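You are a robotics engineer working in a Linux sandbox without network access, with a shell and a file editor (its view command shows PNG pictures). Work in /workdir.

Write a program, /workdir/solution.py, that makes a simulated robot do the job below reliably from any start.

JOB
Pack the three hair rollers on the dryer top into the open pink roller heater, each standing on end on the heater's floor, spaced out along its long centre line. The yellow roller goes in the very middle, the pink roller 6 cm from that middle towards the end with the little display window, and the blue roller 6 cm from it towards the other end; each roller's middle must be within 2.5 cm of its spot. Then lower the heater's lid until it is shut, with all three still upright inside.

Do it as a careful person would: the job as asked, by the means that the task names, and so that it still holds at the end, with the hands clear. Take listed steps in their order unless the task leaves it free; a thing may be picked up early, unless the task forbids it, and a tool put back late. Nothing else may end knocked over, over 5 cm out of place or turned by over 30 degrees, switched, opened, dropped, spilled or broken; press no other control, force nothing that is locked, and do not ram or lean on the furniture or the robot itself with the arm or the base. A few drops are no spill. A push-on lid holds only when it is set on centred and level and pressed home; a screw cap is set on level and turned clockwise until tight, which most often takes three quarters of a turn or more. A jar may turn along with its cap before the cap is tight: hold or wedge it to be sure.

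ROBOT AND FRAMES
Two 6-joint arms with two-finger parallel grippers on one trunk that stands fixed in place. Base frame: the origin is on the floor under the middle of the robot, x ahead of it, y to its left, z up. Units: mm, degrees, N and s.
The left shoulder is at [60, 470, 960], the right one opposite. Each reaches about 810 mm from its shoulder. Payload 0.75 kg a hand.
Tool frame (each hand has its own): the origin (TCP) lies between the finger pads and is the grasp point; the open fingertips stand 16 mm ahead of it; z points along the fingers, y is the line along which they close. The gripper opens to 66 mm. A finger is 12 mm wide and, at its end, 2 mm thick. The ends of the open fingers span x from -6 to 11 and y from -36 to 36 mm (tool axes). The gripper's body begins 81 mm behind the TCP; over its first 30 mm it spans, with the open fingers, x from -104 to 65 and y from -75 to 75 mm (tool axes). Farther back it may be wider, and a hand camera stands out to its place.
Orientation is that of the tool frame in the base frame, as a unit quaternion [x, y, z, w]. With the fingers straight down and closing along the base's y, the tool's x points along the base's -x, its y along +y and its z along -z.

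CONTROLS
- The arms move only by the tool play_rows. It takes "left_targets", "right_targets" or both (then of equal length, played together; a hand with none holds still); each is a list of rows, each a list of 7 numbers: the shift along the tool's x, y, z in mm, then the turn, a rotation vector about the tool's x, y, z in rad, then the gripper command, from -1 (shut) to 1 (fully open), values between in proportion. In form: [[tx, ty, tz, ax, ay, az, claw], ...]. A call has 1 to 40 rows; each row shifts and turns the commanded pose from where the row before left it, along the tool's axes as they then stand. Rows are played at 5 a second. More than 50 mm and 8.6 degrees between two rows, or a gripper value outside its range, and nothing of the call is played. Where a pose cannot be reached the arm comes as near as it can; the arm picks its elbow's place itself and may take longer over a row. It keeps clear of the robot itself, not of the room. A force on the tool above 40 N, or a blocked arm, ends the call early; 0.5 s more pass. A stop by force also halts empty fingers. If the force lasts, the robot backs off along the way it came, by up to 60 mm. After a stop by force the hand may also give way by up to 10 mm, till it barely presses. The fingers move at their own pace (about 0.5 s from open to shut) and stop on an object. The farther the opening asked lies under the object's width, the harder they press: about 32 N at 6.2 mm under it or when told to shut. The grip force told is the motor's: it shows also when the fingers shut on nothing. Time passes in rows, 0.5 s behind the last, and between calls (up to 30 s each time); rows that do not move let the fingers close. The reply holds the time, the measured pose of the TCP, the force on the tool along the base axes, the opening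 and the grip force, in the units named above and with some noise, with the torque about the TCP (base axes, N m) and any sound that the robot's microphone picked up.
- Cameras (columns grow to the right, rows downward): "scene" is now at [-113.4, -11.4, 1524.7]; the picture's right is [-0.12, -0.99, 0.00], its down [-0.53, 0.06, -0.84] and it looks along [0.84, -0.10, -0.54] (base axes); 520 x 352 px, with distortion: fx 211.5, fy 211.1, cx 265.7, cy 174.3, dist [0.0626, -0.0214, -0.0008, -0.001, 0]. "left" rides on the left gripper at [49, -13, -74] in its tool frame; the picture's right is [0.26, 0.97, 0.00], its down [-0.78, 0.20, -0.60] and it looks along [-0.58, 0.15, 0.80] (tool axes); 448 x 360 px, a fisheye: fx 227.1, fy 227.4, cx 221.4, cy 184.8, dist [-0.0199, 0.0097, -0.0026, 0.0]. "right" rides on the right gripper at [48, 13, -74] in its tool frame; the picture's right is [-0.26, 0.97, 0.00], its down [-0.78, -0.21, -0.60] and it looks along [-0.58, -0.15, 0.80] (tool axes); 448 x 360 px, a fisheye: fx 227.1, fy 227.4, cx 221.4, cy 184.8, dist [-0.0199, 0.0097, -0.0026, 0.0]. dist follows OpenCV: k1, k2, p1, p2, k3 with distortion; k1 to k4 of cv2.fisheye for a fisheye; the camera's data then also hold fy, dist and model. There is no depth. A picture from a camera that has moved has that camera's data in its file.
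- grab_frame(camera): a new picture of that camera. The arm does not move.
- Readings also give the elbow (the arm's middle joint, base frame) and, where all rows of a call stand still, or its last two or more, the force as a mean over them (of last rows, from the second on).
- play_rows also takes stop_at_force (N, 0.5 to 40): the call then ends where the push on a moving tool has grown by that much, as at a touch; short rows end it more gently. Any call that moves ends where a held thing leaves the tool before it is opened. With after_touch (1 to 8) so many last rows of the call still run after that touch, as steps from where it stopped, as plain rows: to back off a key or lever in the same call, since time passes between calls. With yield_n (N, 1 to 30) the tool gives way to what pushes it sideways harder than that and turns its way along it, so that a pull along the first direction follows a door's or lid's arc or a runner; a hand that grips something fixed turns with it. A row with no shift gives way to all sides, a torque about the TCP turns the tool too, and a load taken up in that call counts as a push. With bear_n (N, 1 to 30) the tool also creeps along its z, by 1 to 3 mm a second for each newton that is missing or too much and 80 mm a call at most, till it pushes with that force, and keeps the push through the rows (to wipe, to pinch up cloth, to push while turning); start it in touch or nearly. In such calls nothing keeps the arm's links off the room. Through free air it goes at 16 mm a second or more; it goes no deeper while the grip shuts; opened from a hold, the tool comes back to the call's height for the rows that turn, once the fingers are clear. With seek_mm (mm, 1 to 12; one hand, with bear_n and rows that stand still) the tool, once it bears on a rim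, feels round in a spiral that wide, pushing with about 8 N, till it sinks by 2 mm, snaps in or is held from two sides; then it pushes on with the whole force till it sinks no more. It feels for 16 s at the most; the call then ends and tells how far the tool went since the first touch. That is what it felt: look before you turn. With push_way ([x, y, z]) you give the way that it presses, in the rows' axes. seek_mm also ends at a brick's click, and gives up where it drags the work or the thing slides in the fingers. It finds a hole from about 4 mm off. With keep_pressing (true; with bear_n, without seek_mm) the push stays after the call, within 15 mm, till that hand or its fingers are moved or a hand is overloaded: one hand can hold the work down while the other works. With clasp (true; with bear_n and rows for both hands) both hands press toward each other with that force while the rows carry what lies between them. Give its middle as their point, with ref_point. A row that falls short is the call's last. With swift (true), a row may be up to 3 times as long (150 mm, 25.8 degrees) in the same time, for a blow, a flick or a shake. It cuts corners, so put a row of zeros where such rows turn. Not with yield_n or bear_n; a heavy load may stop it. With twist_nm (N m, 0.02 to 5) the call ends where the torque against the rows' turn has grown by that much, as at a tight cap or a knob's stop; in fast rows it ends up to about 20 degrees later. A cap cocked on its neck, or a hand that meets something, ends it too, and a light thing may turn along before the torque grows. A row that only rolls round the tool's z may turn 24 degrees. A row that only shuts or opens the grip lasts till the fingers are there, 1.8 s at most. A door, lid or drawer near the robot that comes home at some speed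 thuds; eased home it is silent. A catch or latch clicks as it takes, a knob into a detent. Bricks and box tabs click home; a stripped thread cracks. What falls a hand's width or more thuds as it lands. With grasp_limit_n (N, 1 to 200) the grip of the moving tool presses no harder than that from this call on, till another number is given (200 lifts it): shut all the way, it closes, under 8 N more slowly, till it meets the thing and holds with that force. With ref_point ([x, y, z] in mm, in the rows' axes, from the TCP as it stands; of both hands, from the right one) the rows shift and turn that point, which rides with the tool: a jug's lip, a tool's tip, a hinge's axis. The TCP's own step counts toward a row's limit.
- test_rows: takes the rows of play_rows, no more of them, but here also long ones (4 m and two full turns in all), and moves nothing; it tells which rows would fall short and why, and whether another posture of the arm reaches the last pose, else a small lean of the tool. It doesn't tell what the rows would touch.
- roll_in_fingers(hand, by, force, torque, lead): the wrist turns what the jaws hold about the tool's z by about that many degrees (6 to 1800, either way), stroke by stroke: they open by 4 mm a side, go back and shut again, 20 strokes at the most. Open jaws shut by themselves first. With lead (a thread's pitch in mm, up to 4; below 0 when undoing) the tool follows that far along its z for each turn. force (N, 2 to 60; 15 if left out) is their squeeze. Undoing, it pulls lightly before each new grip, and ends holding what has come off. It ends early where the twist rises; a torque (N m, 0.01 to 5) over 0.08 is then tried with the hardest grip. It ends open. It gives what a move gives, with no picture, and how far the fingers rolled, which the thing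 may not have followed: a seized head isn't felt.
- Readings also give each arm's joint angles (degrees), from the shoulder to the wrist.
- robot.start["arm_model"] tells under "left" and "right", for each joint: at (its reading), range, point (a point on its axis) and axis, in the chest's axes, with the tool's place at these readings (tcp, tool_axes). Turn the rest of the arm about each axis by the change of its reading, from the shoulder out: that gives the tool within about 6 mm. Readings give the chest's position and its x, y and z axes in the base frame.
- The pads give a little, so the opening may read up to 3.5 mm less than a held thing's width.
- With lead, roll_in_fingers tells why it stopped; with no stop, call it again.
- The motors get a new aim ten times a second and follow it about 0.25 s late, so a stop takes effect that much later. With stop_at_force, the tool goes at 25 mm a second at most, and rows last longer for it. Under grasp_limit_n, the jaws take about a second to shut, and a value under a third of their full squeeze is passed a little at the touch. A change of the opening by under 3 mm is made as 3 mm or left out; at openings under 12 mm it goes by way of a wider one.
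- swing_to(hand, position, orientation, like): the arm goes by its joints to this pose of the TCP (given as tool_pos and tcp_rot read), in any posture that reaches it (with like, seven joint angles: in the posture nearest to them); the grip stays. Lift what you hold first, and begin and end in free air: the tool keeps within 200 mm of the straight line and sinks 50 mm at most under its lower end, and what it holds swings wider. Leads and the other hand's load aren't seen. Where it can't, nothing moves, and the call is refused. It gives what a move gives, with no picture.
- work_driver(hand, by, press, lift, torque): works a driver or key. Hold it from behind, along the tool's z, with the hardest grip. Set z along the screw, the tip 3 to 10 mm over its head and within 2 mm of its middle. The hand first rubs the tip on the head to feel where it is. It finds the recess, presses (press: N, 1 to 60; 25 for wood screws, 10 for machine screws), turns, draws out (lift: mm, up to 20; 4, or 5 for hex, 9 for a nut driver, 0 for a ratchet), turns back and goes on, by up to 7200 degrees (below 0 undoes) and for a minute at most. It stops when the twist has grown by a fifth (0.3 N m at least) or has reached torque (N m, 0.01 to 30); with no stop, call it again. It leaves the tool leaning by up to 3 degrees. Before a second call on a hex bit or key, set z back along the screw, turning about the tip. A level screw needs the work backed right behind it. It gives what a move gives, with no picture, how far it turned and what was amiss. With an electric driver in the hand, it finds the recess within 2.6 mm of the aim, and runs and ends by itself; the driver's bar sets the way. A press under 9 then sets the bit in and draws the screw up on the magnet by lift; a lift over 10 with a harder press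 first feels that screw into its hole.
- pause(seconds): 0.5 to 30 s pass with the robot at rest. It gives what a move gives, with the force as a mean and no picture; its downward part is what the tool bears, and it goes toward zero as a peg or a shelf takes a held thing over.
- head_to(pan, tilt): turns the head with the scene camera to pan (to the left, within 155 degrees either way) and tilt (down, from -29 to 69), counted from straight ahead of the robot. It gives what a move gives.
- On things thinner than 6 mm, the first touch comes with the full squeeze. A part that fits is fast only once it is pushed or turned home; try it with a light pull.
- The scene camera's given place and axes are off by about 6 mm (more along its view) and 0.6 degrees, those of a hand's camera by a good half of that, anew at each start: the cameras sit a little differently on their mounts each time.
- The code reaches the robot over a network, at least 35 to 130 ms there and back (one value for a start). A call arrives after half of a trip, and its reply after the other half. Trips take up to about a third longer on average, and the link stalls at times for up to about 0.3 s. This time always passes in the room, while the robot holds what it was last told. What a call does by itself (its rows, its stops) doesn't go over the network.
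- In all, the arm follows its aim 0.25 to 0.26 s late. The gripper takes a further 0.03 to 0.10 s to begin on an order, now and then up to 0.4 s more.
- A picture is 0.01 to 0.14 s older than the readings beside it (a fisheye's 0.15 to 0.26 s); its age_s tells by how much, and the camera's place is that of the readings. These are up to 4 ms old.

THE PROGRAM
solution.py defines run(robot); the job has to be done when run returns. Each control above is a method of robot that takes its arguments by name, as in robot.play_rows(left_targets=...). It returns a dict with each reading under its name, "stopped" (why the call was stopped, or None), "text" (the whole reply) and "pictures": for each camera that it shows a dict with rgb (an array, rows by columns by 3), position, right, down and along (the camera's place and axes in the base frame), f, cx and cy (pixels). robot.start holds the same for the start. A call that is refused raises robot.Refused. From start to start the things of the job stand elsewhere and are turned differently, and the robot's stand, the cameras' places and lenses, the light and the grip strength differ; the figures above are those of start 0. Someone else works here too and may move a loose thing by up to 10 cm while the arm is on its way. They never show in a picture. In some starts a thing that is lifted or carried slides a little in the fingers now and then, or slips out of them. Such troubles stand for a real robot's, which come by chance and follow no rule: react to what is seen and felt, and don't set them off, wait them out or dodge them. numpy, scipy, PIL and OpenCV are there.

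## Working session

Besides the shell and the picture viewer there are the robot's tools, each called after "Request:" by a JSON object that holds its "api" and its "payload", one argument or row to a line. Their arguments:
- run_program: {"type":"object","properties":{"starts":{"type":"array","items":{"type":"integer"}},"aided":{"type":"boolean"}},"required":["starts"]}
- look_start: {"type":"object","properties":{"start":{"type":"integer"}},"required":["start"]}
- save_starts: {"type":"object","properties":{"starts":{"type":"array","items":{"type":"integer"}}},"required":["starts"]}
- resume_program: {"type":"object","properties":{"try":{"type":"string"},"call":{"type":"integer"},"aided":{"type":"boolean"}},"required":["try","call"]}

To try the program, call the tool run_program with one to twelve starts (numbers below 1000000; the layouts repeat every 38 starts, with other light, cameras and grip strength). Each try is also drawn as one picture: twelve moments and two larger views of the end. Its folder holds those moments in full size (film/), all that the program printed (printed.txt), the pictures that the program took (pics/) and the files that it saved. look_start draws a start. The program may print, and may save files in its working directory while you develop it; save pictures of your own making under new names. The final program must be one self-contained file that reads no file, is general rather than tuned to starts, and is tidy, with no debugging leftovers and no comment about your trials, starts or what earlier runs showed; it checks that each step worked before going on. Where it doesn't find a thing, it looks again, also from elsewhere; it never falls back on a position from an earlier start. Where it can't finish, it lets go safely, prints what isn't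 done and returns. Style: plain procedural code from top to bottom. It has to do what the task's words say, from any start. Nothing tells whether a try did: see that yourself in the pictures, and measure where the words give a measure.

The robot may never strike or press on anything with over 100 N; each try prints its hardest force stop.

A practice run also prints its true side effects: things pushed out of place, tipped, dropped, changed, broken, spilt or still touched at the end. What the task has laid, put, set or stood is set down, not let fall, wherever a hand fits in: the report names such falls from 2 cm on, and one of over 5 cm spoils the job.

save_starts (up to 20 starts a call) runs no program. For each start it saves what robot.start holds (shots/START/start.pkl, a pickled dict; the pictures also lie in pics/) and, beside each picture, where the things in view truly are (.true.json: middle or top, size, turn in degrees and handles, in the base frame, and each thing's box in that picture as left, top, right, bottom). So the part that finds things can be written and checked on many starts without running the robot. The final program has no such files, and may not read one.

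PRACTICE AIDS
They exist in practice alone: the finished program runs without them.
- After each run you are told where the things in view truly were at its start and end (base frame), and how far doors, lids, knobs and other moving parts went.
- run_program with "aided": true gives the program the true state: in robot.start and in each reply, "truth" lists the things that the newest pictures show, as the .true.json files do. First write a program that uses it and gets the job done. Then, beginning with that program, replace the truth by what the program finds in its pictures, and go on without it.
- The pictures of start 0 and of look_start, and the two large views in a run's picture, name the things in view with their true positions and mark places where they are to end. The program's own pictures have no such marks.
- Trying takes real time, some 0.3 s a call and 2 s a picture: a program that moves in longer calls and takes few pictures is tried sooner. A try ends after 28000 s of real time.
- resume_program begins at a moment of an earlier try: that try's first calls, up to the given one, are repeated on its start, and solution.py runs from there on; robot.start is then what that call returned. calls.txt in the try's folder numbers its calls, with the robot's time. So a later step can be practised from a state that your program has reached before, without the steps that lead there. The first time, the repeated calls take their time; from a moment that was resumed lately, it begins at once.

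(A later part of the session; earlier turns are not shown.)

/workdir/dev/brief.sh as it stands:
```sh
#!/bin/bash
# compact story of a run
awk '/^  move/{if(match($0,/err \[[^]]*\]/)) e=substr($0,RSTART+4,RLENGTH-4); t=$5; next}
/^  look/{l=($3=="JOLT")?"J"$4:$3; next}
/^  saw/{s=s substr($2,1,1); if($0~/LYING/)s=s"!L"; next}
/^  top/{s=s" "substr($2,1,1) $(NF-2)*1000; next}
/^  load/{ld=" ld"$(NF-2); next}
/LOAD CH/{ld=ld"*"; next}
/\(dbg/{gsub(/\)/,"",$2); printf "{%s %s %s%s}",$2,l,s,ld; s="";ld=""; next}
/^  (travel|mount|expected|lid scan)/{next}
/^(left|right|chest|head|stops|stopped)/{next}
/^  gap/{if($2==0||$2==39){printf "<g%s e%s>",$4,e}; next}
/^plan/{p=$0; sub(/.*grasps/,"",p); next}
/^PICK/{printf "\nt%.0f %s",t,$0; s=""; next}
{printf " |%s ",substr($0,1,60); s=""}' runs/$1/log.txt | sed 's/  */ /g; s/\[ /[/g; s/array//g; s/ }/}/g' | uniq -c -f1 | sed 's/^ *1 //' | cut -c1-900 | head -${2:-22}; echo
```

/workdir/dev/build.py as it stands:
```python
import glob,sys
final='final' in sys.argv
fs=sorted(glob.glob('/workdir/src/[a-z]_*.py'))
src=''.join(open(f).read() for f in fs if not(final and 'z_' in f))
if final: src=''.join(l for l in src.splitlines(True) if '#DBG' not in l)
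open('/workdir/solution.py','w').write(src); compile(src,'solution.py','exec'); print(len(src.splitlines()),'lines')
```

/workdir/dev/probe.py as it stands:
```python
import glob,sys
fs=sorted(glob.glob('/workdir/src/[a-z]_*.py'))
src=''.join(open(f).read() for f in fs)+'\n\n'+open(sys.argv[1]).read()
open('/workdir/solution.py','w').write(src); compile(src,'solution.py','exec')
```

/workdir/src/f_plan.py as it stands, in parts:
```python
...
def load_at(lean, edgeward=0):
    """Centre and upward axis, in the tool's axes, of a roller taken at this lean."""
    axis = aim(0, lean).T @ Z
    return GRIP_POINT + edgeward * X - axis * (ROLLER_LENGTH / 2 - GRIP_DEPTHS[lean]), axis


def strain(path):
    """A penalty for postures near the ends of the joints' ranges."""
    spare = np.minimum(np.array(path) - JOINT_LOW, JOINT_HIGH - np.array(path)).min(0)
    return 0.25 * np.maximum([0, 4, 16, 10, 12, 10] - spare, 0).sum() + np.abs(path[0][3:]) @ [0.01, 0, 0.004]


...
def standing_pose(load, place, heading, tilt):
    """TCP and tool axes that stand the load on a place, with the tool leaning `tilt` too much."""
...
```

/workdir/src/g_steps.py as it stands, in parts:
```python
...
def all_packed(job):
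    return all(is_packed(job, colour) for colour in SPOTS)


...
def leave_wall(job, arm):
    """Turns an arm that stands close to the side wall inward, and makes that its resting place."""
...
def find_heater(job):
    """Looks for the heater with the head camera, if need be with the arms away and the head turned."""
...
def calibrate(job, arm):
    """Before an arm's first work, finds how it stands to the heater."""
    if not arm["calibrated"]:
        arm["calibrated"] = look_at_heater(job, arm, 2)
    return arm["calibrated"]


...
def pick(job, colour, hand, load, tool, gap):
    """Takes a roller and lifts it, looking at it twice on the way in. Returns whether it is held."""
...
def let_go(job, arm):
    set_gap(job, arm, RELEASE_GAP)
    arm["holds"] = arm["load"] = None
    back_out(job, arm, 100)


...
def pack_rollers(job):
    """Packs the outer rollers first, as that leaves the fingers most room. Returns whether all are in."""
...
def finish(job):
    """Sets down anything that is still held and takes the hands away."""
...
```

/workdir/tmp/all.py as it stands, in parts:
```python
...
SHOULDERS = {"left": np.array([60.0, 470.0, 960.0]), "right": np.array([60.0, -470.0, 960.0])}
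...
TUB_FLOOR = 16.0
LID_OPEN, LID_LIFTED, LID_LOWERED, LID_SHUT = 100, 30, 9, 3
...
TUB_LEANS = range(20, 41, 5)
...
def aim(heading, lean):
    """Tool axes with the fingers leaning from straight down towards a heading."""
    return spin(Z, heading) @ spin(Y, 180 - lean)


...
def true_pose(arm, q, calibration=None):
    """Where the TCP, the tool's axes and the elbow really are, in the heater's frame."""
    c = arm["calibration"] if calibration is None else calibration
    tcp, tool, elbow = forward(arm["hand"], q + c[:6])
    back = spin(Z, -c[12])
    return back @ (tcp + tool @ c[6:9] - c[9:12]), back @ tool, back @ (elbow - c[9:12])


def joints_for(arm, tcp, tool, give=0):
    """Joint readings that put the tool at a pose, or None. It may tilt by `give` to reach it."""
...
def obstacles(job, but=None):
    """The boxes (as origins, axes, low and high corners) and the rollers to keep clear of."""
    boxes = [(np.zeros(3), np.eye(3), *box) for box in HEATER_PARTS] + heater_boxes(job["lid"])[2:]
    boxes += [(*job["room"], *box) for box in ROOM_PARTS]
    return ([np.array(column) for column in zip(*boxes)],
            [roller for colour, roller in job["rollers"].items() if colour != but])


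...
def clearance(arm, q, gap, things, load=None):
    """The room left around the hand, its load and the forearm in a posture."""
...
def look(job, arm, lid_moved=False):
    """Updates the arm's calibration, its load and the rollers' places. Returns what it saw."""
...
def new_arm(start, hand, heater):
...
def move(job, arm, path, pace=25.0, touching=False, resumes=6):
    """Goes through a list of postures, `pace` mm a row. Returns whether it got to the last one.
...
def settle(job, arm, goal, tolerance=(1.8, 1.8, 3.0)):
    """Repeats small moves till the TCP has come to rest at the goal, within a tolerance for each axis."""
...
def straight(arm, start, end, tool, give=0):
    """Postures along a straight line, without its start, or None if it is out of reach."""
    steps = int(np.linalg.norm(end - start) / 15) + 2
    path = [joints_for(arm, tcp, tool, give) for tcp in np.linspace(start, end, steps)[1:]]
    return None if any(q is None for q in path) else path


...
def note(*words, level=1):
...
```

```bash
cd /workdir && ls runs/025_start100 runs/025_start100/film; grep -n "STOPPED\|HEARD\|NO ROUTE\|JOLT\|LYING\|LOAD CH" runs/025_*/log.txt | cut -c1-220
```

```text
runs/025_start100:
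calls.txt
dbg_01.jpg
dbg_02.jpg
dbg_03.jpg
dbg_04.jpg
dbg_05.jpg
dbg_06.jpg
dbg_07.jpg
dbg_08.jpg
dbg_09.jpg
dbg_10.jpg
dbg_11.jpg
dbg_12.jpg
dbg_13.jpg
dbg_14.jpg
dbg_15.jpg
dbg_16.jpg
dbg_17.jpg
dbg_18.jpg
dbg_19.jpg
dbg_20.jpg
dbg_21.jpg
dbg_22.jpg
dbg_23.jpg
dbg_24.jpg
dbg_25.jpg
dbg_26.jpg
dbg_27.jpg
dbg_28.jpg
dbg_29.jpg
dbg_30.jpg
dbg_31.jpg
dbg_32.jpg
dbg_33.jpg
film
film.png
log.txt
looks.pkl
moves.pkl
pics
printed.txt
solution.py

runs/025_start100/film:
00_0s.png
01_9s.png
02_40s.png
03_57s.png
04_80s.png
05_101s.png
06_123s.png
07_152s.png
08_192s.png
09_230s.png
10_282s.png
11_319s.png
runs/025_start100/log.txt:233:HEARD : thud
runs/025_start101/log.txt:131:  look right JOLT 32/72 shift [ 0.2 -0.8  0.1] cal [ -0.7   0.1  -0.1   3.    2.5   4.1   0.1   1.4   1.  481.7  -3.3 912.   -0. ]
runs/025_start101/log.txt:149:  LOAD CHANGED
runs/025_start103/log.txt:185:STOPPED stopped in row 11 (left hand): the force on the tool passed its limit  227.7 [-62.2  60.4  20.4   9.4  58.7 -13.6] [5.1, -10.4, 4.4]
runs/025_start103/log.txt:192:STOPPED stopped in row 3 (left hand): the force on the tool passed its limit a 232.3 [-62.1  59.5  18.9   9.5  61.4 -14. ] [-15.5, 31.1, -9.2]
runs/025_start104/log.txt:66:  saw yellow [ 198.9 -129.5   16.1] LYING [1. 0. 0.] +-11.6 
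runs/025_start104/log.txt:266:HEARD : thud
runs/025_start106/log.txt:111:  LOAD CHANGED
runs/025_start106/log.txt:258:HEARD : thud
runs/025_start107/log.txt:81:  LOAD CHANGED
runs/025_start107/log.txt:92:STOPPED stopped in row 4 (left hand): the force on the tool passed its limit a 84.8 [-51.3  57.2  24.5  14.7  70.2 -35.6] [-16.0, 19.5, -10.4]
runs/025_start108/log.txt:65:STOPPED stopped in row 3 (right hand): the force on the tool passed its limit  67.8 [ 43.4  56.2  24.1 -11.   73.1  22.1] [9.0, 8.5, 4.7]
runs/025_start108/log.txt:134:  look right JOLT 33/65 shift [4.  1.8 1.1] cal [   0.4    0.     0.1   -1.3   -1.1    2.8   -0.1    0.7    0.9  543.  -108.5  913.5   -1.3]
runs/025_start108/log.txt:183:  LOAD CHANGED
runs/025_start109/log.txt:173:  look right JOLT 36/80 shift [-1.6  2.9 -1.9] cal [  -0.6   -0.1    0.1    1.3   -1.5   -0.2    0.2   -0.4   -0.1  547.3 -114.5  914.1    0.1]
runs/025_start111/log.txt:103:STOPPED stopped in row 3 (right hand): the force on the tool passed its limit  108.3 [ 49.6  55.7  24.2 -19.6  87.   57.4] [-5.3, -6.6, -5.2]
runs/025_start111/log.txt:190:HEARD : thud
```

```bash
cd /workdir && for s in 103 104 109; do bash dev/brief.sh 025_start$s; done
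```

```text
 |scene [494.9 33.2 907.1 0.1] 184 186 |scene [494.7 33.1 907.1 0.2] 184 186 {1 135/151 bpb}{2 156/157 b}{3 32/33 by}{4 132/152 bp}{5 162/163 p}
t37 PICK pink left 25 [0.4 -0.2 -0.9] 50 [43.6 199.4 29.7] e0{6 31/31 p}{7 0/0} |scene [495. 33.2 906.8 0.3] 185 186 
t49 PICK pink left 25 [0.4 -0.2 -0.9] 50 [-40.3 230.8 29.6] e0{8 70/86 p}{9 41/52 p}<g30.4 e[0.8 1. -0.1]>{10 48/60 ld0.18} |setting 5.7 (([0., 52., 16.]), 10, 0) {11 72/72 b ld0.36}{12 41/43 ld0.25}<g39.3 e[0.6 0.8 2.6]>{13 102/102 bp}
t85 PICK blue right 30 [0.4 0.2 -0.9] 50 [69.4 -178.3 31.8] e0{14 19/20 bp}{15 0/0 b}<g30.5 e[0.2 0. 0.1]>{16 0/0 ld0.24} |setting -0.8 (([0., -52., 16.]), 60, -3) {17 83/102 ld0.33}{18 78/93 ld0.19}<g39.5 e[-1. 0.6 1.9]>{19 109/120 b}
t141 PICK yellow right 70 [0.3 0.9 -0.3] 50 [166. -70.1 30.5] e0{20 6/37 y}{21 8/30 y}<g29.5 e[0.7 -0.9 0.7]>{22 48/65 ld0.30} |setting -3.4 (([-85., -170., 0.]), -30, 0) {23 7/24 ld0.53}{24 3/26 ld0.42}<g39.5 e[-0.2 0.7 2.5]>{25 0/0 y}
t199 PICK yellow left 40 [0.4 -0.5 -0.8] 50 [-82.5 -172.1 27.7] e0{26 54/62 by}{27 23/38 y}<g30.4 e[-0.1 0.5 1.3]> |STOPPED stopped in row 11 (left hand): the force on the tool {28 49/54 ld0.22} |setting 4.8 (([0., 0., 16.]), 0, 0) |STOPPED stopped in row 3 (left hand): the force on the tool {29 87/87 bp ld0.19}{30 25/30 bp ld0.13}<g39.3 e[0.8 -0.2 1.2]>{31 111/111 bpy}{32 139/151 py}{33 125/126 bpy}{34 73/106 p} | LID 7 {35 97/137}<g0.0 e[0.2 -0.7 -4.5]> | pressed, short by 0.6 | LID 1 {36 83/145}{37 81/81 p18.8 b17.7 y23.2}

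 |scene [494.3 36. 914.4 0.7] 182 192 {1 150/155 bpybp}{2 166/168 bp}
t15 PICK pink left 25 [0.2 -0.3 -0.9] 50 [-10.6 147.6 29.9] e0{3 118/118 p}{4 91/92 p}<g30.7 e[1.1 1.2 -0.2]>{5 89/89 ld0.17} |setting 5.8 (([0., 52., 16.]), 10, 0) {6 68/69 ld0.29}{7 30/32 ld0.33}<g38.7 e[-1.1 -0.7 1.6]>{8 95/95 p}{9 143/151 bpy!L}{10 152/153 b}
t83 PICK blue right 20 [0.2 0.2 -0.9] 50 [-54.5 -205.5 27.6] e0{11 58/60 by}{12 55/56 by}<g30.1 e[1.1 0. -0.4]>{13 49/51 ld0.30} |setting -2.5 (([-145., -170., 0.]), 50, 0) {14 23/24 ld0.26}{15 23/25 ld0.30}<g39.0 e[0.4 1.2 1.8]>{16 69/73 b}
t130 PICK blue left 35 [0.3 -0.5 -0.8] 50 [-143.5 -167.4 28.4] e0{17 50/56 b}{18 25/33 b}<g29.6 e[1. 0.3 0.8]>{19 41/48 ld0.27} |setting 3.0 (([10., -52., 16.]), -20, 0) {20 69/70 p ld0.20}{21 27/28 ld0.29}<g39.7 e[1.3 0.6 1.5]>{22 81/82 bp}
t177 PICK yellow right 50 [0.6 0.5 -0.6] 50 [184.1 -127.6 28.7] e0{23 0/0 y}{24 0/0 y}<g29.9 e[0.4 -0.4 1.6]>{25 0/0 ld0.28} |setting -3.3 (([-85., -170., 0.]), -50, 0) {26 17/30 ld0.20}{27 0/0 ld0.13}<g38.7 e[0.8 0.5 1.9]>{28 54/60 by}
t239 PICK yellow left 40 [0.4 -0.5 -0.8] 50 [-82.2 -170.5 28.5] e0{29 49/53 by}{30 32/41 y}<g30.4 e[0.6 0.1 -0.4]>{31 44/50 ld0.31} |setting 4.2 (([0., 0., 16.]), 0, 0) {32 82/82 bp ld0.21}{33 22/22 bp ld0.10}<g39.4 e[0.6 -0.6 2.1]>{34 105/105 bpy}{35 144/149 bpy}{36 95/111 by} | LID 8 {37 127/144}<g0.0 e[0.3 0.1 -0.9]> |HEARD : thud | pressed, short by 1.8 | LID 0 {38 131/142}{39 82/82 p20.2 b13.8 y28.5}

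 |scene [551.6 -117.1 912.2 0.3] 187 196 |scene [551.5 -117.2 911.6 0.4] 186 196 {1 137/152 bpbp}{2 168/169 bp}{3 29/33 y}{4 131/143 b}{5 130/146 b}
t37 PICK pink left 20 [0.2 -0.2 -0.9] 50 [-94.2 211.4 29.4] e0{6 54/54 p}{7 66/66 p}<g30.7 e[1.4 -0.2 -0.2]>{8 42/42 ld0.27} |setting 0.2 (([-85., 170., 0.]), -50, 0) {9 40/40 ld0.14}{10 28/28 ld0.19}<g38.6 e[1.1 -1.3 3. ]>{11 69/71 p}
t75 PICK pink right 35 [0.4 0.5 -0.8] 50 [-83.3 169.4 31.8] e0{12 73/73 p}{13 44/46 p}<g30.4 e[-0.1 0.5 0.4]>{14 35/54 ld0.19} |setting 4.7 (([5., 52., 16.]), 10, 0) {15 63/63 ld0.29}{16 22/23 ld0.56}<g39.5 e[0.2 -0.5 3.4]>{17 102/106 p}
t125 PICK blue right 25 [0.4 0.1 -0.9] 50 [-45.3 -203.5 28.6] e0{18 80/93 b}{19 42/51 b}<g30.0 e[-0.9 -0.5 -0.9]>{20 50/61 ld0.23} |setting 5.2 (([0., -52., 16.]), -10, 0) {21 88/89 p ld0.25}{22 40/44 p ld0.17}<g39.1 e[0.1 0.7 1.8]>{23 99/99 bp}
t163 PICK yellow right 70 [0.1 0.9 -0.3] 50 [116.9 -81.2 30. ] e0{24 14/56 y}{25 5/36 y}<g29.6 e[-0. -1.1 -1.4]> |scene [552. -117.3 911.8 0.3] 184 196 {26 J36/80 bp ld0.43} |setting -1.6 (([25., -170., 0.]), 90, 0) {27 33/48 ld0.19}{28 44/70 ld0.20}<g39.5 e[-0.9 0.8 3.3]>{29 64/119 y}
t213 PICK yellow right 20 [0.3 0.1 -0.9] 50 [24.1 -165.6 30.1] e0{30 34/42 y}{31 0/0 y}<g30.4 e[-0.2 0.4 1. ]>{32 24/25 b ld0.24} |setting 3.8 (([5., 0., 16.]), 50, 3) {33 104/104 bp ld0.23}{34 66/66 b ld0.23}<g39.5 e[-0.4 2.2 2. ]>{35 114/114 by}{36 137/152 bpy}{37 62/86 py} | LID 9 {38 109/143}<g0.0 e[0.1 0.7 -0.3]> | pressed, short by 2.2 | LID 1 {39 100/139}{40 96/96 p14.8 b21.7 y28.8}
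```

```bash
cd /workdir && sed -n 222,240p runs/025_start100/log.txt | cut -c1-230; echo; sed -n 258,272p runs/025_start104/log.txt | cut -c1-230; grep -c thud runs/02[0-5]_*/log.txt | awk -F: '{s+=($2>0); n++} END{print s,n}'
```

```text
  move left 2 t 276.4 at [-28.7 161.3 115. ] err [ 1.1  0.6 -0.6] dq [0.11, 0.17, -0.16, 0.06, 0.02, 0.22] gap 13.7 F [-2.8, -0.3, -8.4]
  gap 50 -> 49.5 0.1
  lid scan 0:1.94 2:1.98 4:2.17 6:2.43 8:2.53 10:2.42 12:1.99 15:1.72 20:1.16 40:0.97 70:0.86 100:0.99
  look left  134/141 shift [ 1.6  1.1 -1.7] cal [  1.   -0.   -0.1  -3.2   2.3   0.1   0.2   0.6   0.2 484.6  35.8 912.4   0.1]
  lid scan 0:1.46 2:1.52 4:1.69 6:2.00 8:2.10 10:1.85 12:1.37 15:1.22 20:0.82 40:0.79 70:0.64 100:0.62
  LID 7
  (dbg 31)
  gap 0 -> 0.4 0.0
  travel 2 vias, demand (22, 2, 0.15)
  move left 22 t 287.4 at [-42.3   9.3 171. ] err [0.4 1.  1.6] dq [0.14, -0.1, -0.16, -0.06, 0.28, -0.08] gap 0.4 F [17.0, -15.2, 5.7]
  move left 10 t 290.3 at [-43.3   7.8 128.6] err [-0.5 -0.5  2.1] dq [-0.06, -0.11, -0.2, 0.03, 0.2, 0.19] gap 0.4 F [2.7, -2.5, 5.8]
HEARD : thud
  move left 27 t 296.7 at [-40.1   8.8 115.9] err [2.7 0.5 7.4] dq [0.24, -0.41, -0.37, -0.17, -0.2, -0.14] gap 0.4 F [7.3, -6.9, 11.8]
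  pressed, short by 1.4
  move left 8 t 299.2 at [-44.1   9.1 170.5] err [-1.3  0.8  1.1] dq [-0.06, -0.4, 0.44, 0.04, -0.22, 0.12] gap 0.4 F [-1.9, 1.9, -10.2]
  travel 2 vias, demand (22, 2, 0.15)
  move left 22 t 304.9 at [-29.9 161.8 116.2] err [-0.1  1.1  0.6] dq [0.16, -0.19, -0.06, 0.41, -0.03, -0.36] gap 0.4 F [5.4, -1.2, 5.1]
  gap 50 -> 50.3 0.1
  lid scan 0:2.80 2:2.76 4:2.66 6:2.47 8:2.26 10:2.16 12:2.02 15:1.91 20:1.46 40:1.29 70:1.13 100:1.20

  look left  127/144 shift [ 1.3  0.3 -0.3] cal [  0.1   0.1   0.2   0.1   0.7   0.1   0.6   0.1   0.5 487.8  41.4 913.4   0.1]
  lid scan 0:1.57 2:1.59 4:1.67 6:1.90 8:2.21 10:2.08 12:1.76 15:1.33 20:0.96 40:0.87 70:0.75 100:0.88
  LID 8
  (dbg 37)
  gap 0 -> 0.0 26.0
  travel 2 vias, demand (22, 2, 0.15)
  move left 22 t 343.6 at [-43.5   8.6 173.2] err [-0.7  0.4  3.7] dq [-0.04, -0.27, -0.25, 0.15, 0.31, -0.09] gap 0.0 F [15.2, -13.6, 4.9]
  move left 10 t 346.6 at [-44.1   7.2 128.2] err [-1.3 -1.1  1.8] dq [-0.14, -0.15, -0.02, -0.18, 0.01, 0.24] gap 0.0 F [1.7, -1.6, 6.4]
HEARD : thud
  move left 27 t 353.1 at [-42.4   7.9 116.3] err [ 0.4 -0.3  7.8] dq [0.16, -0.44, -0.51, -0.63, 0.4, 0.24] gap 0.0 F [0.4, -1.3, 12.3]
  pressed, short by 1.8
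  move left 8 t 355.7 at [-44.    7.9 171.1] err [-1.2 -0.3  1.6] dq [-0.14, -0.17, -0.05, 0.15, 0.11, -0.19] gap 0.0 F [1.0, -0.8, -8.1]
  travel 2 vias, demand (22, 2, 0.15)
  move left 22 t 361.6 at [-28.8 160.1 115.4] err [ 1.  -0.6 -0.3] dq [-0.04, 0.24, -0.5, 0.32, 0.02, -0.05] gap 0.0 F [3.1, -1.1, 5.6]
  gap 50 -> 49.8 0.1
13 49
```

View /workdir/runs/025_start104/film.png

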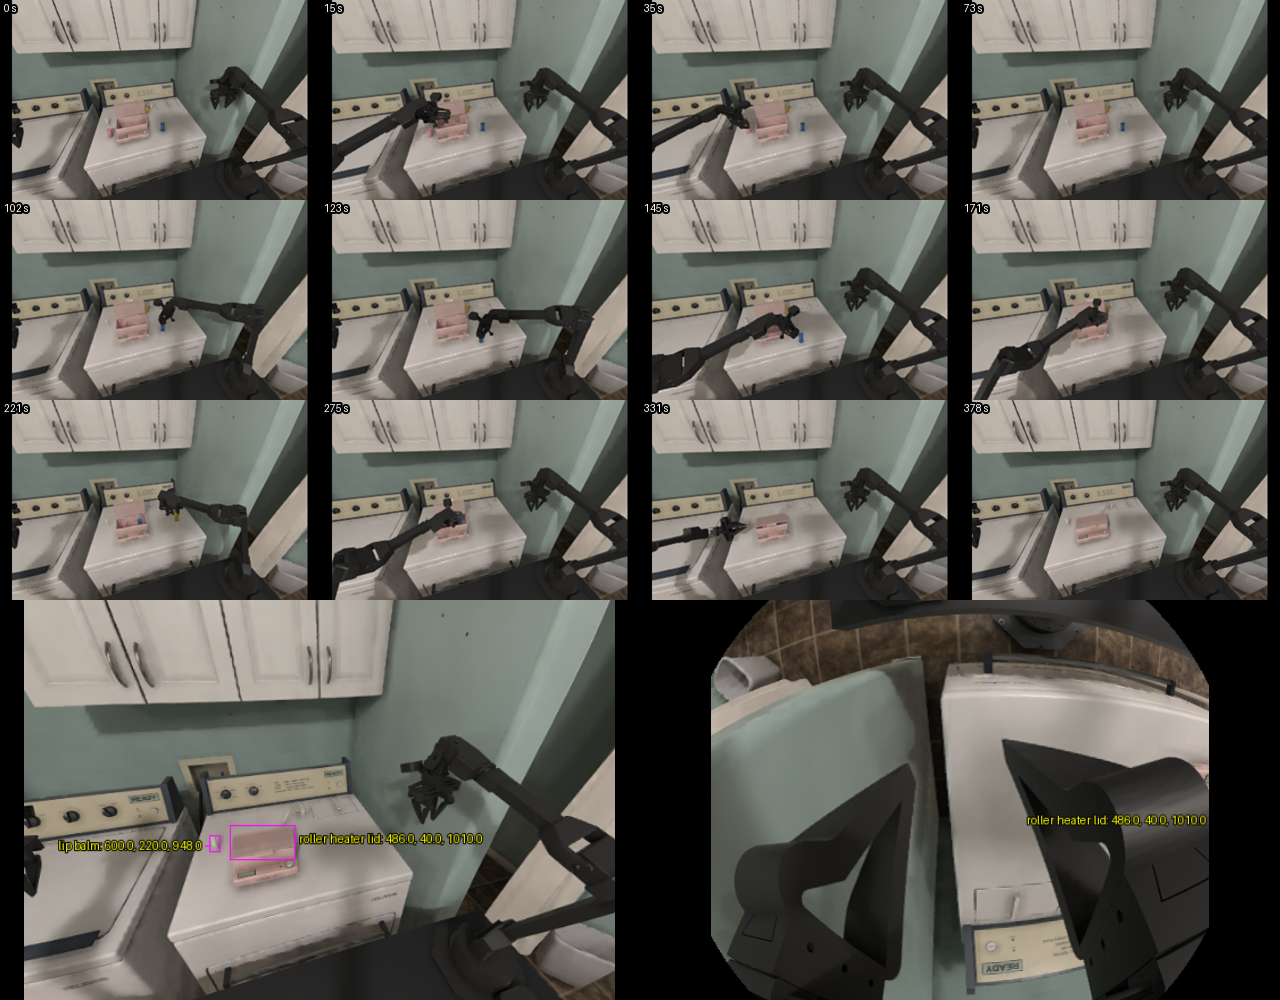

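```bash
cd /workdir && cp -r src tmp/src_025 && cat > dev/p24.py <<'EOF'
# practice probe: after packing, stands a roller close behind the front wall and packs again, several times
def run(robot):
    job = {"robot": robot, "arms": {}, "rollers": {}, "vague": {}, "hints": {}, "lid": LID_OPEN,
           "room": (np.zeros(3), np.eye(3)), "lost": True, "misses": 0}
    find_heater(job)
    job["arms"] = {hand: new_arm(robot.start, hand, job["heater"]) for hand in SHOULDERS}
    for arm in job["arms"].values():
        leave_wall(job, arm)
    print("packed", pack_rollers(job))
    real = load_at
    for colour, place in (("yellow", (-27, 0)), ("yellow", (-24, -14)), ("pink", (-26, 52)), ("yellow", (-25, 14)), ("blue", (-26, -52))):
        if not all_packed(job):
            break
        globals()["load_at"] = lambda lean, edgeward=0: real(lean, 7)
        best = (-np.inf,)
        for (hand, arm), lean in product(job["arms"].items(), TUB_LEANS):
            load = load_at(lean)
            for heading in range(-40, 41, 5):
                tool = aim(heading, lean)
                qs = [joints_for(arm, np.r_[p[:2], TUB_FLOOR + 30] - tool @ load[0] - back * tool[:, 2], tool) for p in (place, job["rollers"][colour][0]) for back in (0, 40, 80)]
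                if all(q is not None for q in qs):
                    room = min(clearance(arm, q, 41, obstacles(job, colour)) for q in qs) - 0.3 * strain(qs)
                    if room > best[0]:
                        best = room, hand, (load, tool, 41), heading
        globals()["load_at"] = real
        if best[0] < -1:
            print("cannot", colour, place, best[0]); continue
        arm = job["arms"][best[1]]
        real_lift = choose_lift
        globals()["choose_lift"] = lambda job, arm, height: real_lift(job, arm, 8)
        ok = calibrate(job, arm) and pick(job, colour, best[1], *best[2])
        globals()["choose_lift"] = real_lift
        if ok:
            tcp, tool, _ = true_pose(arm, arm["q"])
            goal = standing_pose(arm["load"], np.r_[place, TUB_FLOOR], best[3], 0)
            path = straight(arm, tcp, goal[0] + 7 * Z, goal[1], 3)
            move(job, arm, path, pace=5); settle(job, arm, path[-1])
            move(job, arm, [joints_for(arm, goal[0] - 2 * Z, goal[1], 3)], pace=3, touching=True)
            let_go(job, arm)
            job["hints"][colour] = np.r_[place, 46]
            look(job, arm)
        before = job["rollers"].get(colour, [np.zeros(3)])[0][:2]
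        note("PROBE", colour, before)
        print(colour, round(best[0], 1), before, "->", pack_rollers(job), job["rollers"].get(colour, [np.zeros(3)])[0][:2])
    finish(job)
EOF
python3 dev/probe.py dev/p24.py
```

```text
(no output)
```

Request:
{"api": "run_program", "payload": {
  "starts": [105,110,102],
  "aided": true
}}

```text
start 105: the program ran to its end; ended at 363 s after 147 calls; force stops 0; side effects: none; picture: runs/026_start105/film.png
truly, at the start (base frame, mm): hair roller middle [539.0, 214.0, 945.0], turned -35.0 degrees; hair roller middle [655.0, -168.0, 945.0], turned 52.0 degrees; hair roller middle [404.0, -157.0, 945.0], turned -139.0 degrees; roller heater lid middle [556.0, -10.0, 1067.0], turned to 100.0 degrees (shut 0.0, open 100.0); washer lid middle [570.0, 702.0, 910.0], turned to -0.0 degrees (shut 0.0, open 100.0); roller heater start button middle [414.0, -85.0, 955.0], slid to -0.0 (shut 0.0, open 3.0)
truly, at the end (base frame, mm): hair roller middle [490.0, 40.0, 961.0], turned -46.0 degrees; hair roller middle [492.0, -14.0, 961.0], turned 22.0 degrees; hair roller middle [490.0, -64.0, 961.0], turned -145.0 degrees; roller heater lid middle [556.0, -10.0, 1067.0], turned to 100.0 degrees (shut 0.0, open 100.0); washer lid middle [570.0, 702.0, 910.0], turned to -0.0 degrees (shut 0.0, open 100.0); roller heater start button middle [414.0, -85.0, 955.0], slid to -0.0 (shut 0.0, open 3.0)
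truly, parts that move: roller heater lid turns from 0 (shut) to 100 (open) degrees: 100 at the start, 100 to 100 on the way, 100 at the end; washer lid turns from 0 (shut) to 100 (open) degrees: -0 at the start, -0 to -0 on the way, -0 at the end; roller heater start button slides from 0 (shut) to 3 (open) mm: -0 at the start, -0 to -0 on the way, -0 at the end; dryer cycle dial turns from 0 (shut) to 240 (open) degrees: 0 at the start, 0 to 0 on the way, 0 at the end; washer start button slides from 0 (shut) to 3 (open) mm: -0 at the start, -0 to -0 on the way, -0 at the end; dryer heat dial turns from 0 (shut) to 110 (open) degrees: 110 at the start, 110 to 110 on the way, 110 at the end; dryer lint screen slides from 0 (shut) to 200 (open) mm: -0 at the start, -0 to -0 on the way, -0 at the end; dryer door turns from 0 (shut) to 88 (open) degrees: -0 at the start, -0 to -0 on the way, -0 at the end
packed True
cannot yellow (-27, 0) -1.722312423644403
cannot yellow (-24, -14) -1.500127325181077
pink -0.5 [-26.8  51.6] -> True [-0.4 50.3]
cannot yellow (-25, 14) -1.7549435678423728
blue 1.2 [-25.3 -51. ] -> True [  0.4 -53.8]

start 110: the program ran to its end; ended at 473 s after 194 calls; force stops 0; side effects: none; picture: runs/026_start110/film.png
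truly, at the start (base frame, mm): hair roller middle [520.0, 108.0, 945.0], turned 112.0 degrees; hair roller middle [701.0, -280.0, 945.0], turned -36.0 degrees; hair roller middle [623.0, -316.0, 945.0], turned 140.0 degrees; roller heater lid middle [606.0, -110.0, 1067.0], turned to 100.0 degrees (shut 0.0, open 100.0); roller heater start button middle [464.0, -185.0, 955.0], slid to -0.0 (shut 0.0, open 3.0); washer lid middle [620.0, 602.0, 910.0], turned to -0.0 degrees (shut 0.0, open 100.0)
truly, at the end (base frame, mm): hair roller middle [547.0, -57.0, 961.0], turned 70.0 degrees; hair roller middle [541.0, -110.0, 961.0], turned 42.0 degrees; hair roller middle [542.0, -166.0, 961.0], turned 73.0 degrees; roller heater lid middle [606.0, -110.0, 1067.0], turned to 100.0 degrees (shut 0.0, open 100.0); roller heater start button middle [464.0, -185.0, 955.0], slid to -0.0 (shut 0.0, open 3.0); washer lid middle [620.0, 602.0, 910.0], turned to -0.0 degrees (shut 0.0, open 100.0)
truly, parts that move: roller heater lid turns from 0 (shut) to 100 (open) degrees: 100 at the start, 100 to 100 on the way, 100 at the end; roller heater start button slides from 0 (shut) to 3 (open) mm: -0 at the start, -0 to -0 on the way, -0 at the end; washer lid turns from 0 (shut) to 100 (open) degrees: -0 at the start, -0 to -0 on the way, -0 at the end; dryer cycle dial turns from 0 (shut) to 240 (open) degrees: 0 at the start, 0 to 0 on the way, 0 at the end; washer start button slides from 0 (shut) to 3 (open) mm: -0 at the start, -0 to -0 on the way, -0 at the end; dryer heat dial turns from 0 (shut) to 110 (open) degrees: 110 at the start, 110 to 110 on the way, 110 at the end; dryer lint screen slides from 0 (shut) to 200 (open) mm: -0 at the start, -0 to -0 on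 the way, -0 at the end; dryer start button slides from 0 (shut) to 3 (open) mm: -0 at the start, -0 to -0 on the way, -0 at the end
packed True
yellow 1.9 [-26.5  -0.3] -> True [2.2 6.1]
cannot yellow (-24, -14) -1.2671178343791814
cannot pink (-26, 52) -1.0428453807498974
yellow 2.3 [-24.   13.8] -> True [0.9 0.1]
blue 3.0 [-25.7 -52.8] -> True [  1.8 -56. ]

start 102: the program ran to its end; ended at 527 s after 224 calls; force stops 1, the hardest at 40 N; side effects: none; picture: runs/026_start102/film.png
truly, at the start (base frame, mm): hair roller middle [456.0, 196.0, 945.0], turned 161.0 degrees; hair roller middle [649.0, -150.0, 945.0], turned 124.0 degrees; hair roller middle [539.0, -154.0, 945.0], turned 99.0 degrees; roller heater lid middle [556.0, 40.0, 1067.0], turned to 100.0 degrees (shut 0.0, open 100.0); lip balm middle [600.0, 220.0, 948.0], turned -90.0 degrees
truly, at the end (base frame, mm): hair roller middle [490.0, 90.0, 961.0], turned -141.0 degrees; roller heater top [490.0, 39.0, 931.0], turned -90.0 degrees; hair roller middle [489.0, 36.0, 961.0], turned -136.0 degrees; hair roller middle [498.0, -19.0, 961.0], turned 150.0 degrees; roller heater lid middle [555.0, 39.0, 1067.0], turned to 100.0 degrees (shut 0.0, open 100.0); lip balm middle [600.0, 220.0, 948.0], turned -90.0 degrees
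truly, parts that move: roller heater lid turns from 0 (shut) to 100 (open) degrees: 100 at the start, 100 to 100 on the way, 100 at the end; roller heater start button slides from 0 (shut) to 3 (open) mm: -0 at the start, -0 to -0 on the way, -0 at the end; dryer cycle dial turns from 0 (shut) to 240 (open) degrees: 0 at the start, 0 to 0 on the way, 0 at the end; dryer heat dial turns from 0 (shut) to 110 (open) degrees: 110 at the start, 110 to 110 on the way, 110 at the end; dryer lint screen slides from 0 (shut) to 200 (open) mm: -0 at the start, -0 to -0 on the way, -0 at the end; dryer start button slides from 0 (shut) to 3 (open) mm: -0 at the start, -0 to -0 on the way, -0 at the end; dryer door turns from 0 (shut) to 88 (open) degrees: -0 at the start, -0 to -0 on the way, -0 at the end
packed True
cannot yellow (-27, 0) -1.4737017820335163
yellow -0.4 [-21.  -13.9] -> True [-0.7 -2.8]
pink 2.8 [-24.8  51.6] -> True [ 0.6 50.9]
cannot yellow (-25, 14) -1.1055022564094006
cannot blue (-26, -52) -1.850715813981156
```

```bash
cd /workdir && for s in 102 105; do bash dev/brief.sh 026_start$s 30 | tail -n +5 | cut -c1-520; done
```

```text
t168 PICK yellow left 35 [0.3 -0.5 -0.8] 50 [-143. -167.8 30.3] e0{23 53/58 by}{24 32/38 y}<g30.5 e[1.5 0.5 0.8]>{25 45/52 ld0.29} |setting 6.6 (([0., -4., 16.]), 0, 0) {26 88/88 bp ld0.24}{27 30/30 bp ld0.18}<g38.5 e[1.3 -0.3 2.3]>{28 104/104 bpy}{29 130/149 bpy}
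t223 PICK yellow left 35 [0.6 0. -0.8] 41 [0.1 -4.7 46.1] e7{30 100/101 bpy}{31 62/64 y}<g30.5 e[-0.3 0.8 0.8]>{32 0/0 ld0.35}<g39.5 e[0.6 0.5 0.4]>{33 121/121 bpy} |PROBE yellow [-21. -13.9] 
t256 PICK yellow left 30 [0.5 -0. -0.9] 41 [-21. -13.9 46.7] e3{34 116/116 y}{35 91/97 y}<g30.4 e[1.5 -0.4 1.2]>{36 81/82 bp ld0.20} |setting 6.3 (([0., -4., 16.]), -10, 0) {37 77/77 bp ld0.17}{38 27/27 bp ld0.20}<g39.4 e[0.2 1.3 1.7]>{39 99/99 bpy}
t304 PICK blue right 25 [0.4 -0. -0.9] 37 [-24.4 -60. 46.4] e3{40 109/111 bpy}{41 74/75 bp} |STOPPED stopped in row 4 (right hand): the force on the tool <g29.6 e[-1.8 2.8 1. ]>{42 79/79 py ld0.33} |setting -8.7 (([-145., -85., 0.]), 60, 0) {43 58/64 p ld0.25}{44 59/60 ld0.28}<g39.6 e[0.6 -0.3 1.6]>{45 106/108 bp}
t370 PICK blue left 30 [0.2 -0.5 -0.9] 50 [-143.9 -84.4 29. ] e0{46 64/69 by}{47 28/28 b}<g30.6 e[2.4 1. -0.2]>{48 41/46 y ld0.24} |setting -2.1 (([10., -56., 16.]), -40, 3) {49 67/70 py ld0.32}{50 48/48 y ld0.56}<g38.5 e[1.5 0.4 1.7]>{51 112/113 bpy}{52 132/148 bpy}
t438 PICK pink left 25 [0.4 0. -0.9] 41 [1.9 52.2 46.2] e7{53 71/71 bpy}{54 39/39 bpy}<g29.7 e[0.1 0.8 1.3]>{55 22/24 b ld0.17}<g38.7 e[-0.1 -0.3 3.7]>{56 110/110 bpy} |PROBE pink [-24.8 51.6] 
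t467 PICK pink left 25 [0.4 0. -0.9] 41 [-24.8 51.6 47.4] e6{57 115/118 bp}{58 78/78 p}<g29.8 e[-0.8 0.4 1.3]>{59 50/50 by ld0.32} |setting 5.2 (([0., 52., 16.]), 10, 0) {60 70/70 by ld0.25}{61 34/35 by ld0.33}<g38.8 e[0.3 -0.1 1.3]>{62 91/91 bpy}{63 133/149 bpy}

t161 PICK pink left 35 [0.6 0. -0.8] 41 [4.7 48.1 48.1] e7{24 85/85 bpy}{25 52/53 bpy}<g29.4 e[-0.5 -0.1 1.7]>{26 29/30 by ld0.20}<g39.4 e[0.2 0.1 2.4]>{27 125/127 bpy} |PROBE pink [-26.8 51.6] 
t199 PICK pink left 30 [0.5 0. -0.9] 41 [-26.8 51.6 47.1] e9{28 115/117 bpy}{29 81/81 bp}<g29.4 e[-0.3 0.6 1.9]>{30 77/77 by ld0.21} |setting 3.8 (([0., 49., 16.]), -50, -3) {31 84/84 by ld0.28}{32 66/84 ld0.07}<g39.4 e[0.2 -0.4 2.1]>{33 96/111 p}{34 134/150 py}{35 115/115 bpy}
t256 PICK blue right 30 [0.5 0. -0.9] 41 [1. -52.5 45.4] e7{36 78/80 bpy}{37 45/46 bp}<g27.6 e[-0.3 0.8 0.7]>{38 28/28 p ld0.25}<g38.8 e[0.8 0.2 2.4]>{39 118/119 bpy} |PROBE blue [-25.3 -51. ] 
t295 PICK blue right 25 [0.4 0. -0.9] 41 [-25.3 -51. 45.7] e6{40 113/115 bp}{41 73/74 b}<g27.9 e[0.5 -0. 1.2]>{42 60/61 py ld0.31} |setting 2.9 (([0., -52., 16.]), 50, -3) {43 71/92 y ld0.24}{44 72/85 ld0.12}<g38.8 e[1. 0. 3.1]>{45 106/109 b}{46 145/150 bpy}
```

```bash
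cd /workdir && cat dev/t35.py; cat dev/t34.py; cat dev/lib.py | head -60
```

```text
# grasps for a roller that stands off its spot in the tub
import sys,time; sys.path.insert(0,'dev')
from lib import *; g=load_src('f'); globals().update(g)
DEBUG.update(file=None,dir='tmp/',level=0)
for s in map(int,sys.argv[1:]):
    d=pickle.load(open(f'shots/{s}/start.pkl','rb')); H,Rs=truth(s); out=[]; t0=time.process_time()
    for col,c in [("yellow",c) for c in ((-24,-16),(-27,-3),(-30,0),(-26,16))]+[("pink",(-27,52)),("blue",(-27,-52))]:
        R={'pink':(3,52),'blue':(3,-52),'yellow':(2,0)}; R[col]=c
        job={'arms':{h:new_arm(d,h,np.r_[H,0]) for h in SHOULDERS},'rollers':{k:(np.r_[v,46.],Z) for k,v in R.items()},'vague':{},'lid':100,'room':(np.zeros(3),np.eye(3))}
        gr=choose_grasp(job,col)
        if gr is None: out.append(f'{col[0]}{c}:NONE'); continue
        hand,load,tool,gap=gr; lean=round(angle_between(load[1],-Z)); arm=job['arms'][hand]; q=joints_for(arm,np.r_[c,46.]-tool@load[0],tool)
        out.append(f"{col[0]}{c}:{hand[0]}{lean} g{gap} e{(load[0]-load_at(lean)[0])[0]:.0f} r{clearance(arm,q,gap,obstacles(job,col)):.0f}".replace(', ',','))
    print(H,'%.0fs'%(time.process_time()-t0),' | '.join(out),flush=True)
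# grasp map behind the heater, as it stands and slid
import sys,time; sys.path.insert(0,'dev')
from lib import *; g=load_src('f'); globals().update(g)
DEBUG.update(file=None,dir='tmp/',level=0)
for s in map(int,sys.argv[1:]):
    d=pickle.load(open(f'shots/{s}/start.pkl','rb')); H,Rs=truth(s); print('stand',H)
    shifts=[(0,0),(-40,0),(-28,28),(0,40),(-28,-28)]
    for x in range(260,79,-20):
        row=''
        for sh in shifts:
            sh=np.r_[sh,0.]
            job={'arms':{h:new_arm(d,h,np.r_[H+sh,0]) for h in SHOULDERS},'rollers':{},'vague':{},'lid':100,'room':(-sh,np.eye(3))}
            for y in range(160,-141,-20):
                c=np.array([x,y,30.])-sh
                o=grasps(job,'yellow',(c,Z),product(SHOULDERS,(40,55,65,75)),4)
                row+=('+' if max(v[0] for v in o.values())>2 else 'o') if o else '.'
            row+='  '
        print('%4d'%x,row)
import glob, pickle, json, numpy as np
def load_src(upto='z'):
    g={}
    src=''.join(open(f).read() for f in sorted(glob.glob('/workdir/src/[a-z]_*.py')) if f.split("/")[-1][0]<=upto or "z_" in f)
    open('/workdir/tmp/all.py','w').write(src)
    exec(compile(src,'/workdir/tmp/all.py','exec'),g); return g
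np.set_printoptions(precision=1,suppress=True,linewidth=200)
def truth(s):
    T=json.load(open(f'/workdir/shots/{s}/pics/000_scene.true.json'))['things']
    H=np.array([t for t in T if t['name']=='roller heater lid'][0]['pivot'])-[55,0,94]
    return H,[np.array(t['centre'])-H for t in T if t['name']=='hair roller']

def stream(path):
    out=[]
    with open(path,'rb') as f:
        while True:
            try: out.append(pickle.load(f))
            except EOFError: return out
```

```bash
cd /workdir && awk '/dbg 28\)/{p=1} p&&/saw blue|dbg|PICK|move|STOP|gap/{print} /dbg 42\)/{exit}' runs/026_start102/log.txt | sed 's/dq \[[^]]*\]//' | cut -c1-150
```

```text
  (dbg 28)
  move left 13 t 222.9 at [-103.5  110.2  238.5] err [-1.2 -0.6  1.8]  gap 38.5 F [11.7, -13.4, 10.1]
  gap 50 -> 50.5 0.1
  saw blue [  3.  -54.2  46. ]  +-17.1 
  (dbg 29)
PICK yellow left 35 [ 0.6  0.  -0.8] 41 [ 0.1 -4.7 46.1] e7
  gap 41 -> 40.7 0.0
  move left 13 t 231.0 at [-39.8  -3.6 141.6] err [ 0.5  1.  -1.7]  gap 40.7 F [-13.1, 24.0, -8.3]
  saw blue [  4.4 -55.1  45.8]  +-7.8 
  (dbg 30)
  move left 8 t 234.1 at [-13.3  -4.6 103.7] err [-1.1  0.2 -0.6]  gap 40.7 F [-7.8, 10.3, -1.1]
  (dbg 31)
  move left 9 t 238.4 at [ 5.2 -6.5 84.4] err [ 0.2 -1.2  5.9]  gap 40.7 F [-5.8, 5.3, 2.1]
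  move left 2 t 239.8 at [ 4.7 -4.5 79.2] err [-0.3  0.8  0.8]  gap 40.7 F [1.6, -2.1, 4.7]
  gap 0 -> 30.5 18.2
  move left 6 t 243.6 at [ 4.8 -2.5 81.9] err [ 0.1  1.9 -2.5]  gap 30.5 F [-16.8, 24.0, -7.6]
  load z 49 moved [ 0.2 -0.9  2.4] tilt 0.1 miss 0.35 share 0.12
  (dbg 32)
  move left 9 t 247.9 at [-17.9 -14.1  83.3] err [ 0.8 -0.1 -2.2]  gap 30.5 F [19.0, -27.4, 3.1]
  move left 5 t 249.9 at [-18.1 -13.5  76.8] err [0.6 0.5 0.4]  gap 30.5 F [18.8, -26.9, 4.9]
  gap 39 -> 39.5 0.1
  move left 17 t 255.7 at [-75.  -11.8 159.7] err [0.5 1.3 1.5]  gap 39.5 F [1.4, 0.4, -8.5]
  saw blue [  5.3 -55.4  45.1]  +-8.9 
  (dbg 33)
PICK yellow left 30 [ 0.5 -0.  -0.9] 41 [-21.  -13.9  46.7] e3
  move left 3 t 269.7 at [-59.4 -11.1 146.2] err [-1.2  0.9  1. ]  gap 39.5 F [-15.6, 23.9, -10.9]
  (dbg 34)
  move left 9 t 274.6 at [-33.8 -14.9 103.1] err [ 0.3 -1.4 -0.1]  gap 39.5 F [1.1, -3.7, 7.0]
  (dbg 35)
  move left 6 t 278.3 at [-17.7 -14.8  77.4] err [ 1.5 -0.4  1.2]  gap 39.5 F [-1.7, 0.3, 4.1]
  gap 0 -> 30.4 19.9
  move left 14 t 283.7 at [-16.7 -16.1 168.9] err [-0.2 -0.8  3.9]  gap 30.4 F [20.8, -27.5, 10.2]
  load z 139 moved [ 0.6 -0.3 -0.6] tilt 0.5 miss 0.20 share 0.59
  saw blue [-24.8 -60.3  46.4]  +-6.5 
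  (dbg 36)
  move left 3 t 286.5 at [-10.9  -1.1 165.7] err [0.9 0.6 0.7]  gap 30.4 F [0.8, -2.1, -6.2]
  load z 134 moved [-0.  -0.1  0. ] tilt 0.5 miss 0.17 share 0.59
  saw blue [-24.6 -60.5  46.1]  +-6.7 
  (dbg 37)
  move left 13 t 290.6 at [  4.1  -2.4 107.2] err [0.3 1.9 8.2]  gap 30.4 F [15.3, -20.3, 7.6]
  move left 3 t 292.2 at [ 3.7 -3.6 99.4] err [0.1 0.7 0.5]  gap 30.4 F [3.2, -4.0, 8.4]
  load z 68 moved [0.1 0.1 0.3] tilt 0.2 miss 0.20 share 0.19
  saw blue [-24.4 -60.   46.4]  +-4.4 
  (dbg 38)
  move left 4 t 294.4 at [ 1.4 -4.8 79.7] err [-2.4 -0.5 -4.3]  gap 30.4 F [22.1, -28.9, 5.6]
  move left 2 t 295.8 at [ 4.3 -4.5 85.7] err [ 0.5 -0.2  1.6]  gap 30.4 F [20.6, -27.7, 5.5]
  move left 5 t 297.8 at [ 4.  -3.1 76.6] err [0.2 1.3 1.7]  gap 30.4 F [-16.6, 20.8, -3.5]
  gap 39 -> 39.4 0.0
  move left 17 t 303.6 at [-44.7   4.8 160.1] err [ 0.6 -0.   0.1]  gap 39.4 F [-1.1, 3.0, -9.2]
  saw blue [-24.5 -60.3  46.1]  +-7.4 (kept)
  (dbg 39)
PICK blue right 25 [ 0.4 -0.  -0.9] 37 [-24.4 -60.   46.4] e3
  move left 20 t 320.8 at [-188.8  429.7  243.5] err [ 2.3  1.9 -2.3]  gap 39.4 F [12.2, -0.9, 8.6]
  move right 19 t 326.0 at [-55.6 -58.9 148.1] err [-0.8 -0.5  0.3]  gap 39.6 F [-15.1, -23.6, -9.5]
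  gap 37 -> 36.6 0.1
  saw blue [-24.  -60.3  45.4]  +-6.9 
  (dbg 40)
  move right 11 t 330.9 at [-32.5 -57.9 104. ] err [1.7 1.8 0.7]  gap 36.6 F [-16.7, -23.7, -8.7]
  move right 2 t 332.3 at [-33.4 -60.4 103.9] err [ 0.7 -0.8  0.4]  gap 36.6 F [20.8, 30.9, 8.6]
  saw blue [-23.9 -60.2  45.4]  +-5.0 
  (dbg 41)
  move right 8 t 335.8 at [-23.  -55.5  75.7] err [-2.4  4.9  1.3]  gap 36.1 F [7.4, 14.8, 11.7]
  move right 2 t 337.2 at [-22.6 -56.1  74.3] err [-2.   4.2 -0.2]  gap 35.5 F [15.9, 26.7, 15.7]
STOPPED stopped in row 4 (right hand): the force on the tool passed its limit  338.6 [ 54.8  57.9  22.8 -20.3  84.3  56.6] [0.0, 0.6, 0.7]
  move right 2 t 340.0 at [-22.4 -57.7  76.1] err [-1.9  2.6  1.7]  gap 36.4 F [-21.0, -26.4, -7.7]
  move right 2 t 341.4 at [-22.4 -57.6  75.4] err [-1.8  2.8  1. ]  gap 36.0 F [-6.4, -6.1, 3.4]
  gap 0 -> 29.6 19.2
  move right 15 t 346.8 at [-21.1 -59.3 160.6] err [-1.   0.2 -1.1]  gap 29.6 F [21.9, 29.0, 12.9]
  load z 130 moved [-0.9 -1.5  1.9] tilt 0.8 miss 0.33 share 0.66
  (dbg 42)
```

```bash
cd /workdir && python3 dev/build.py
```

```text
1633 lines
```

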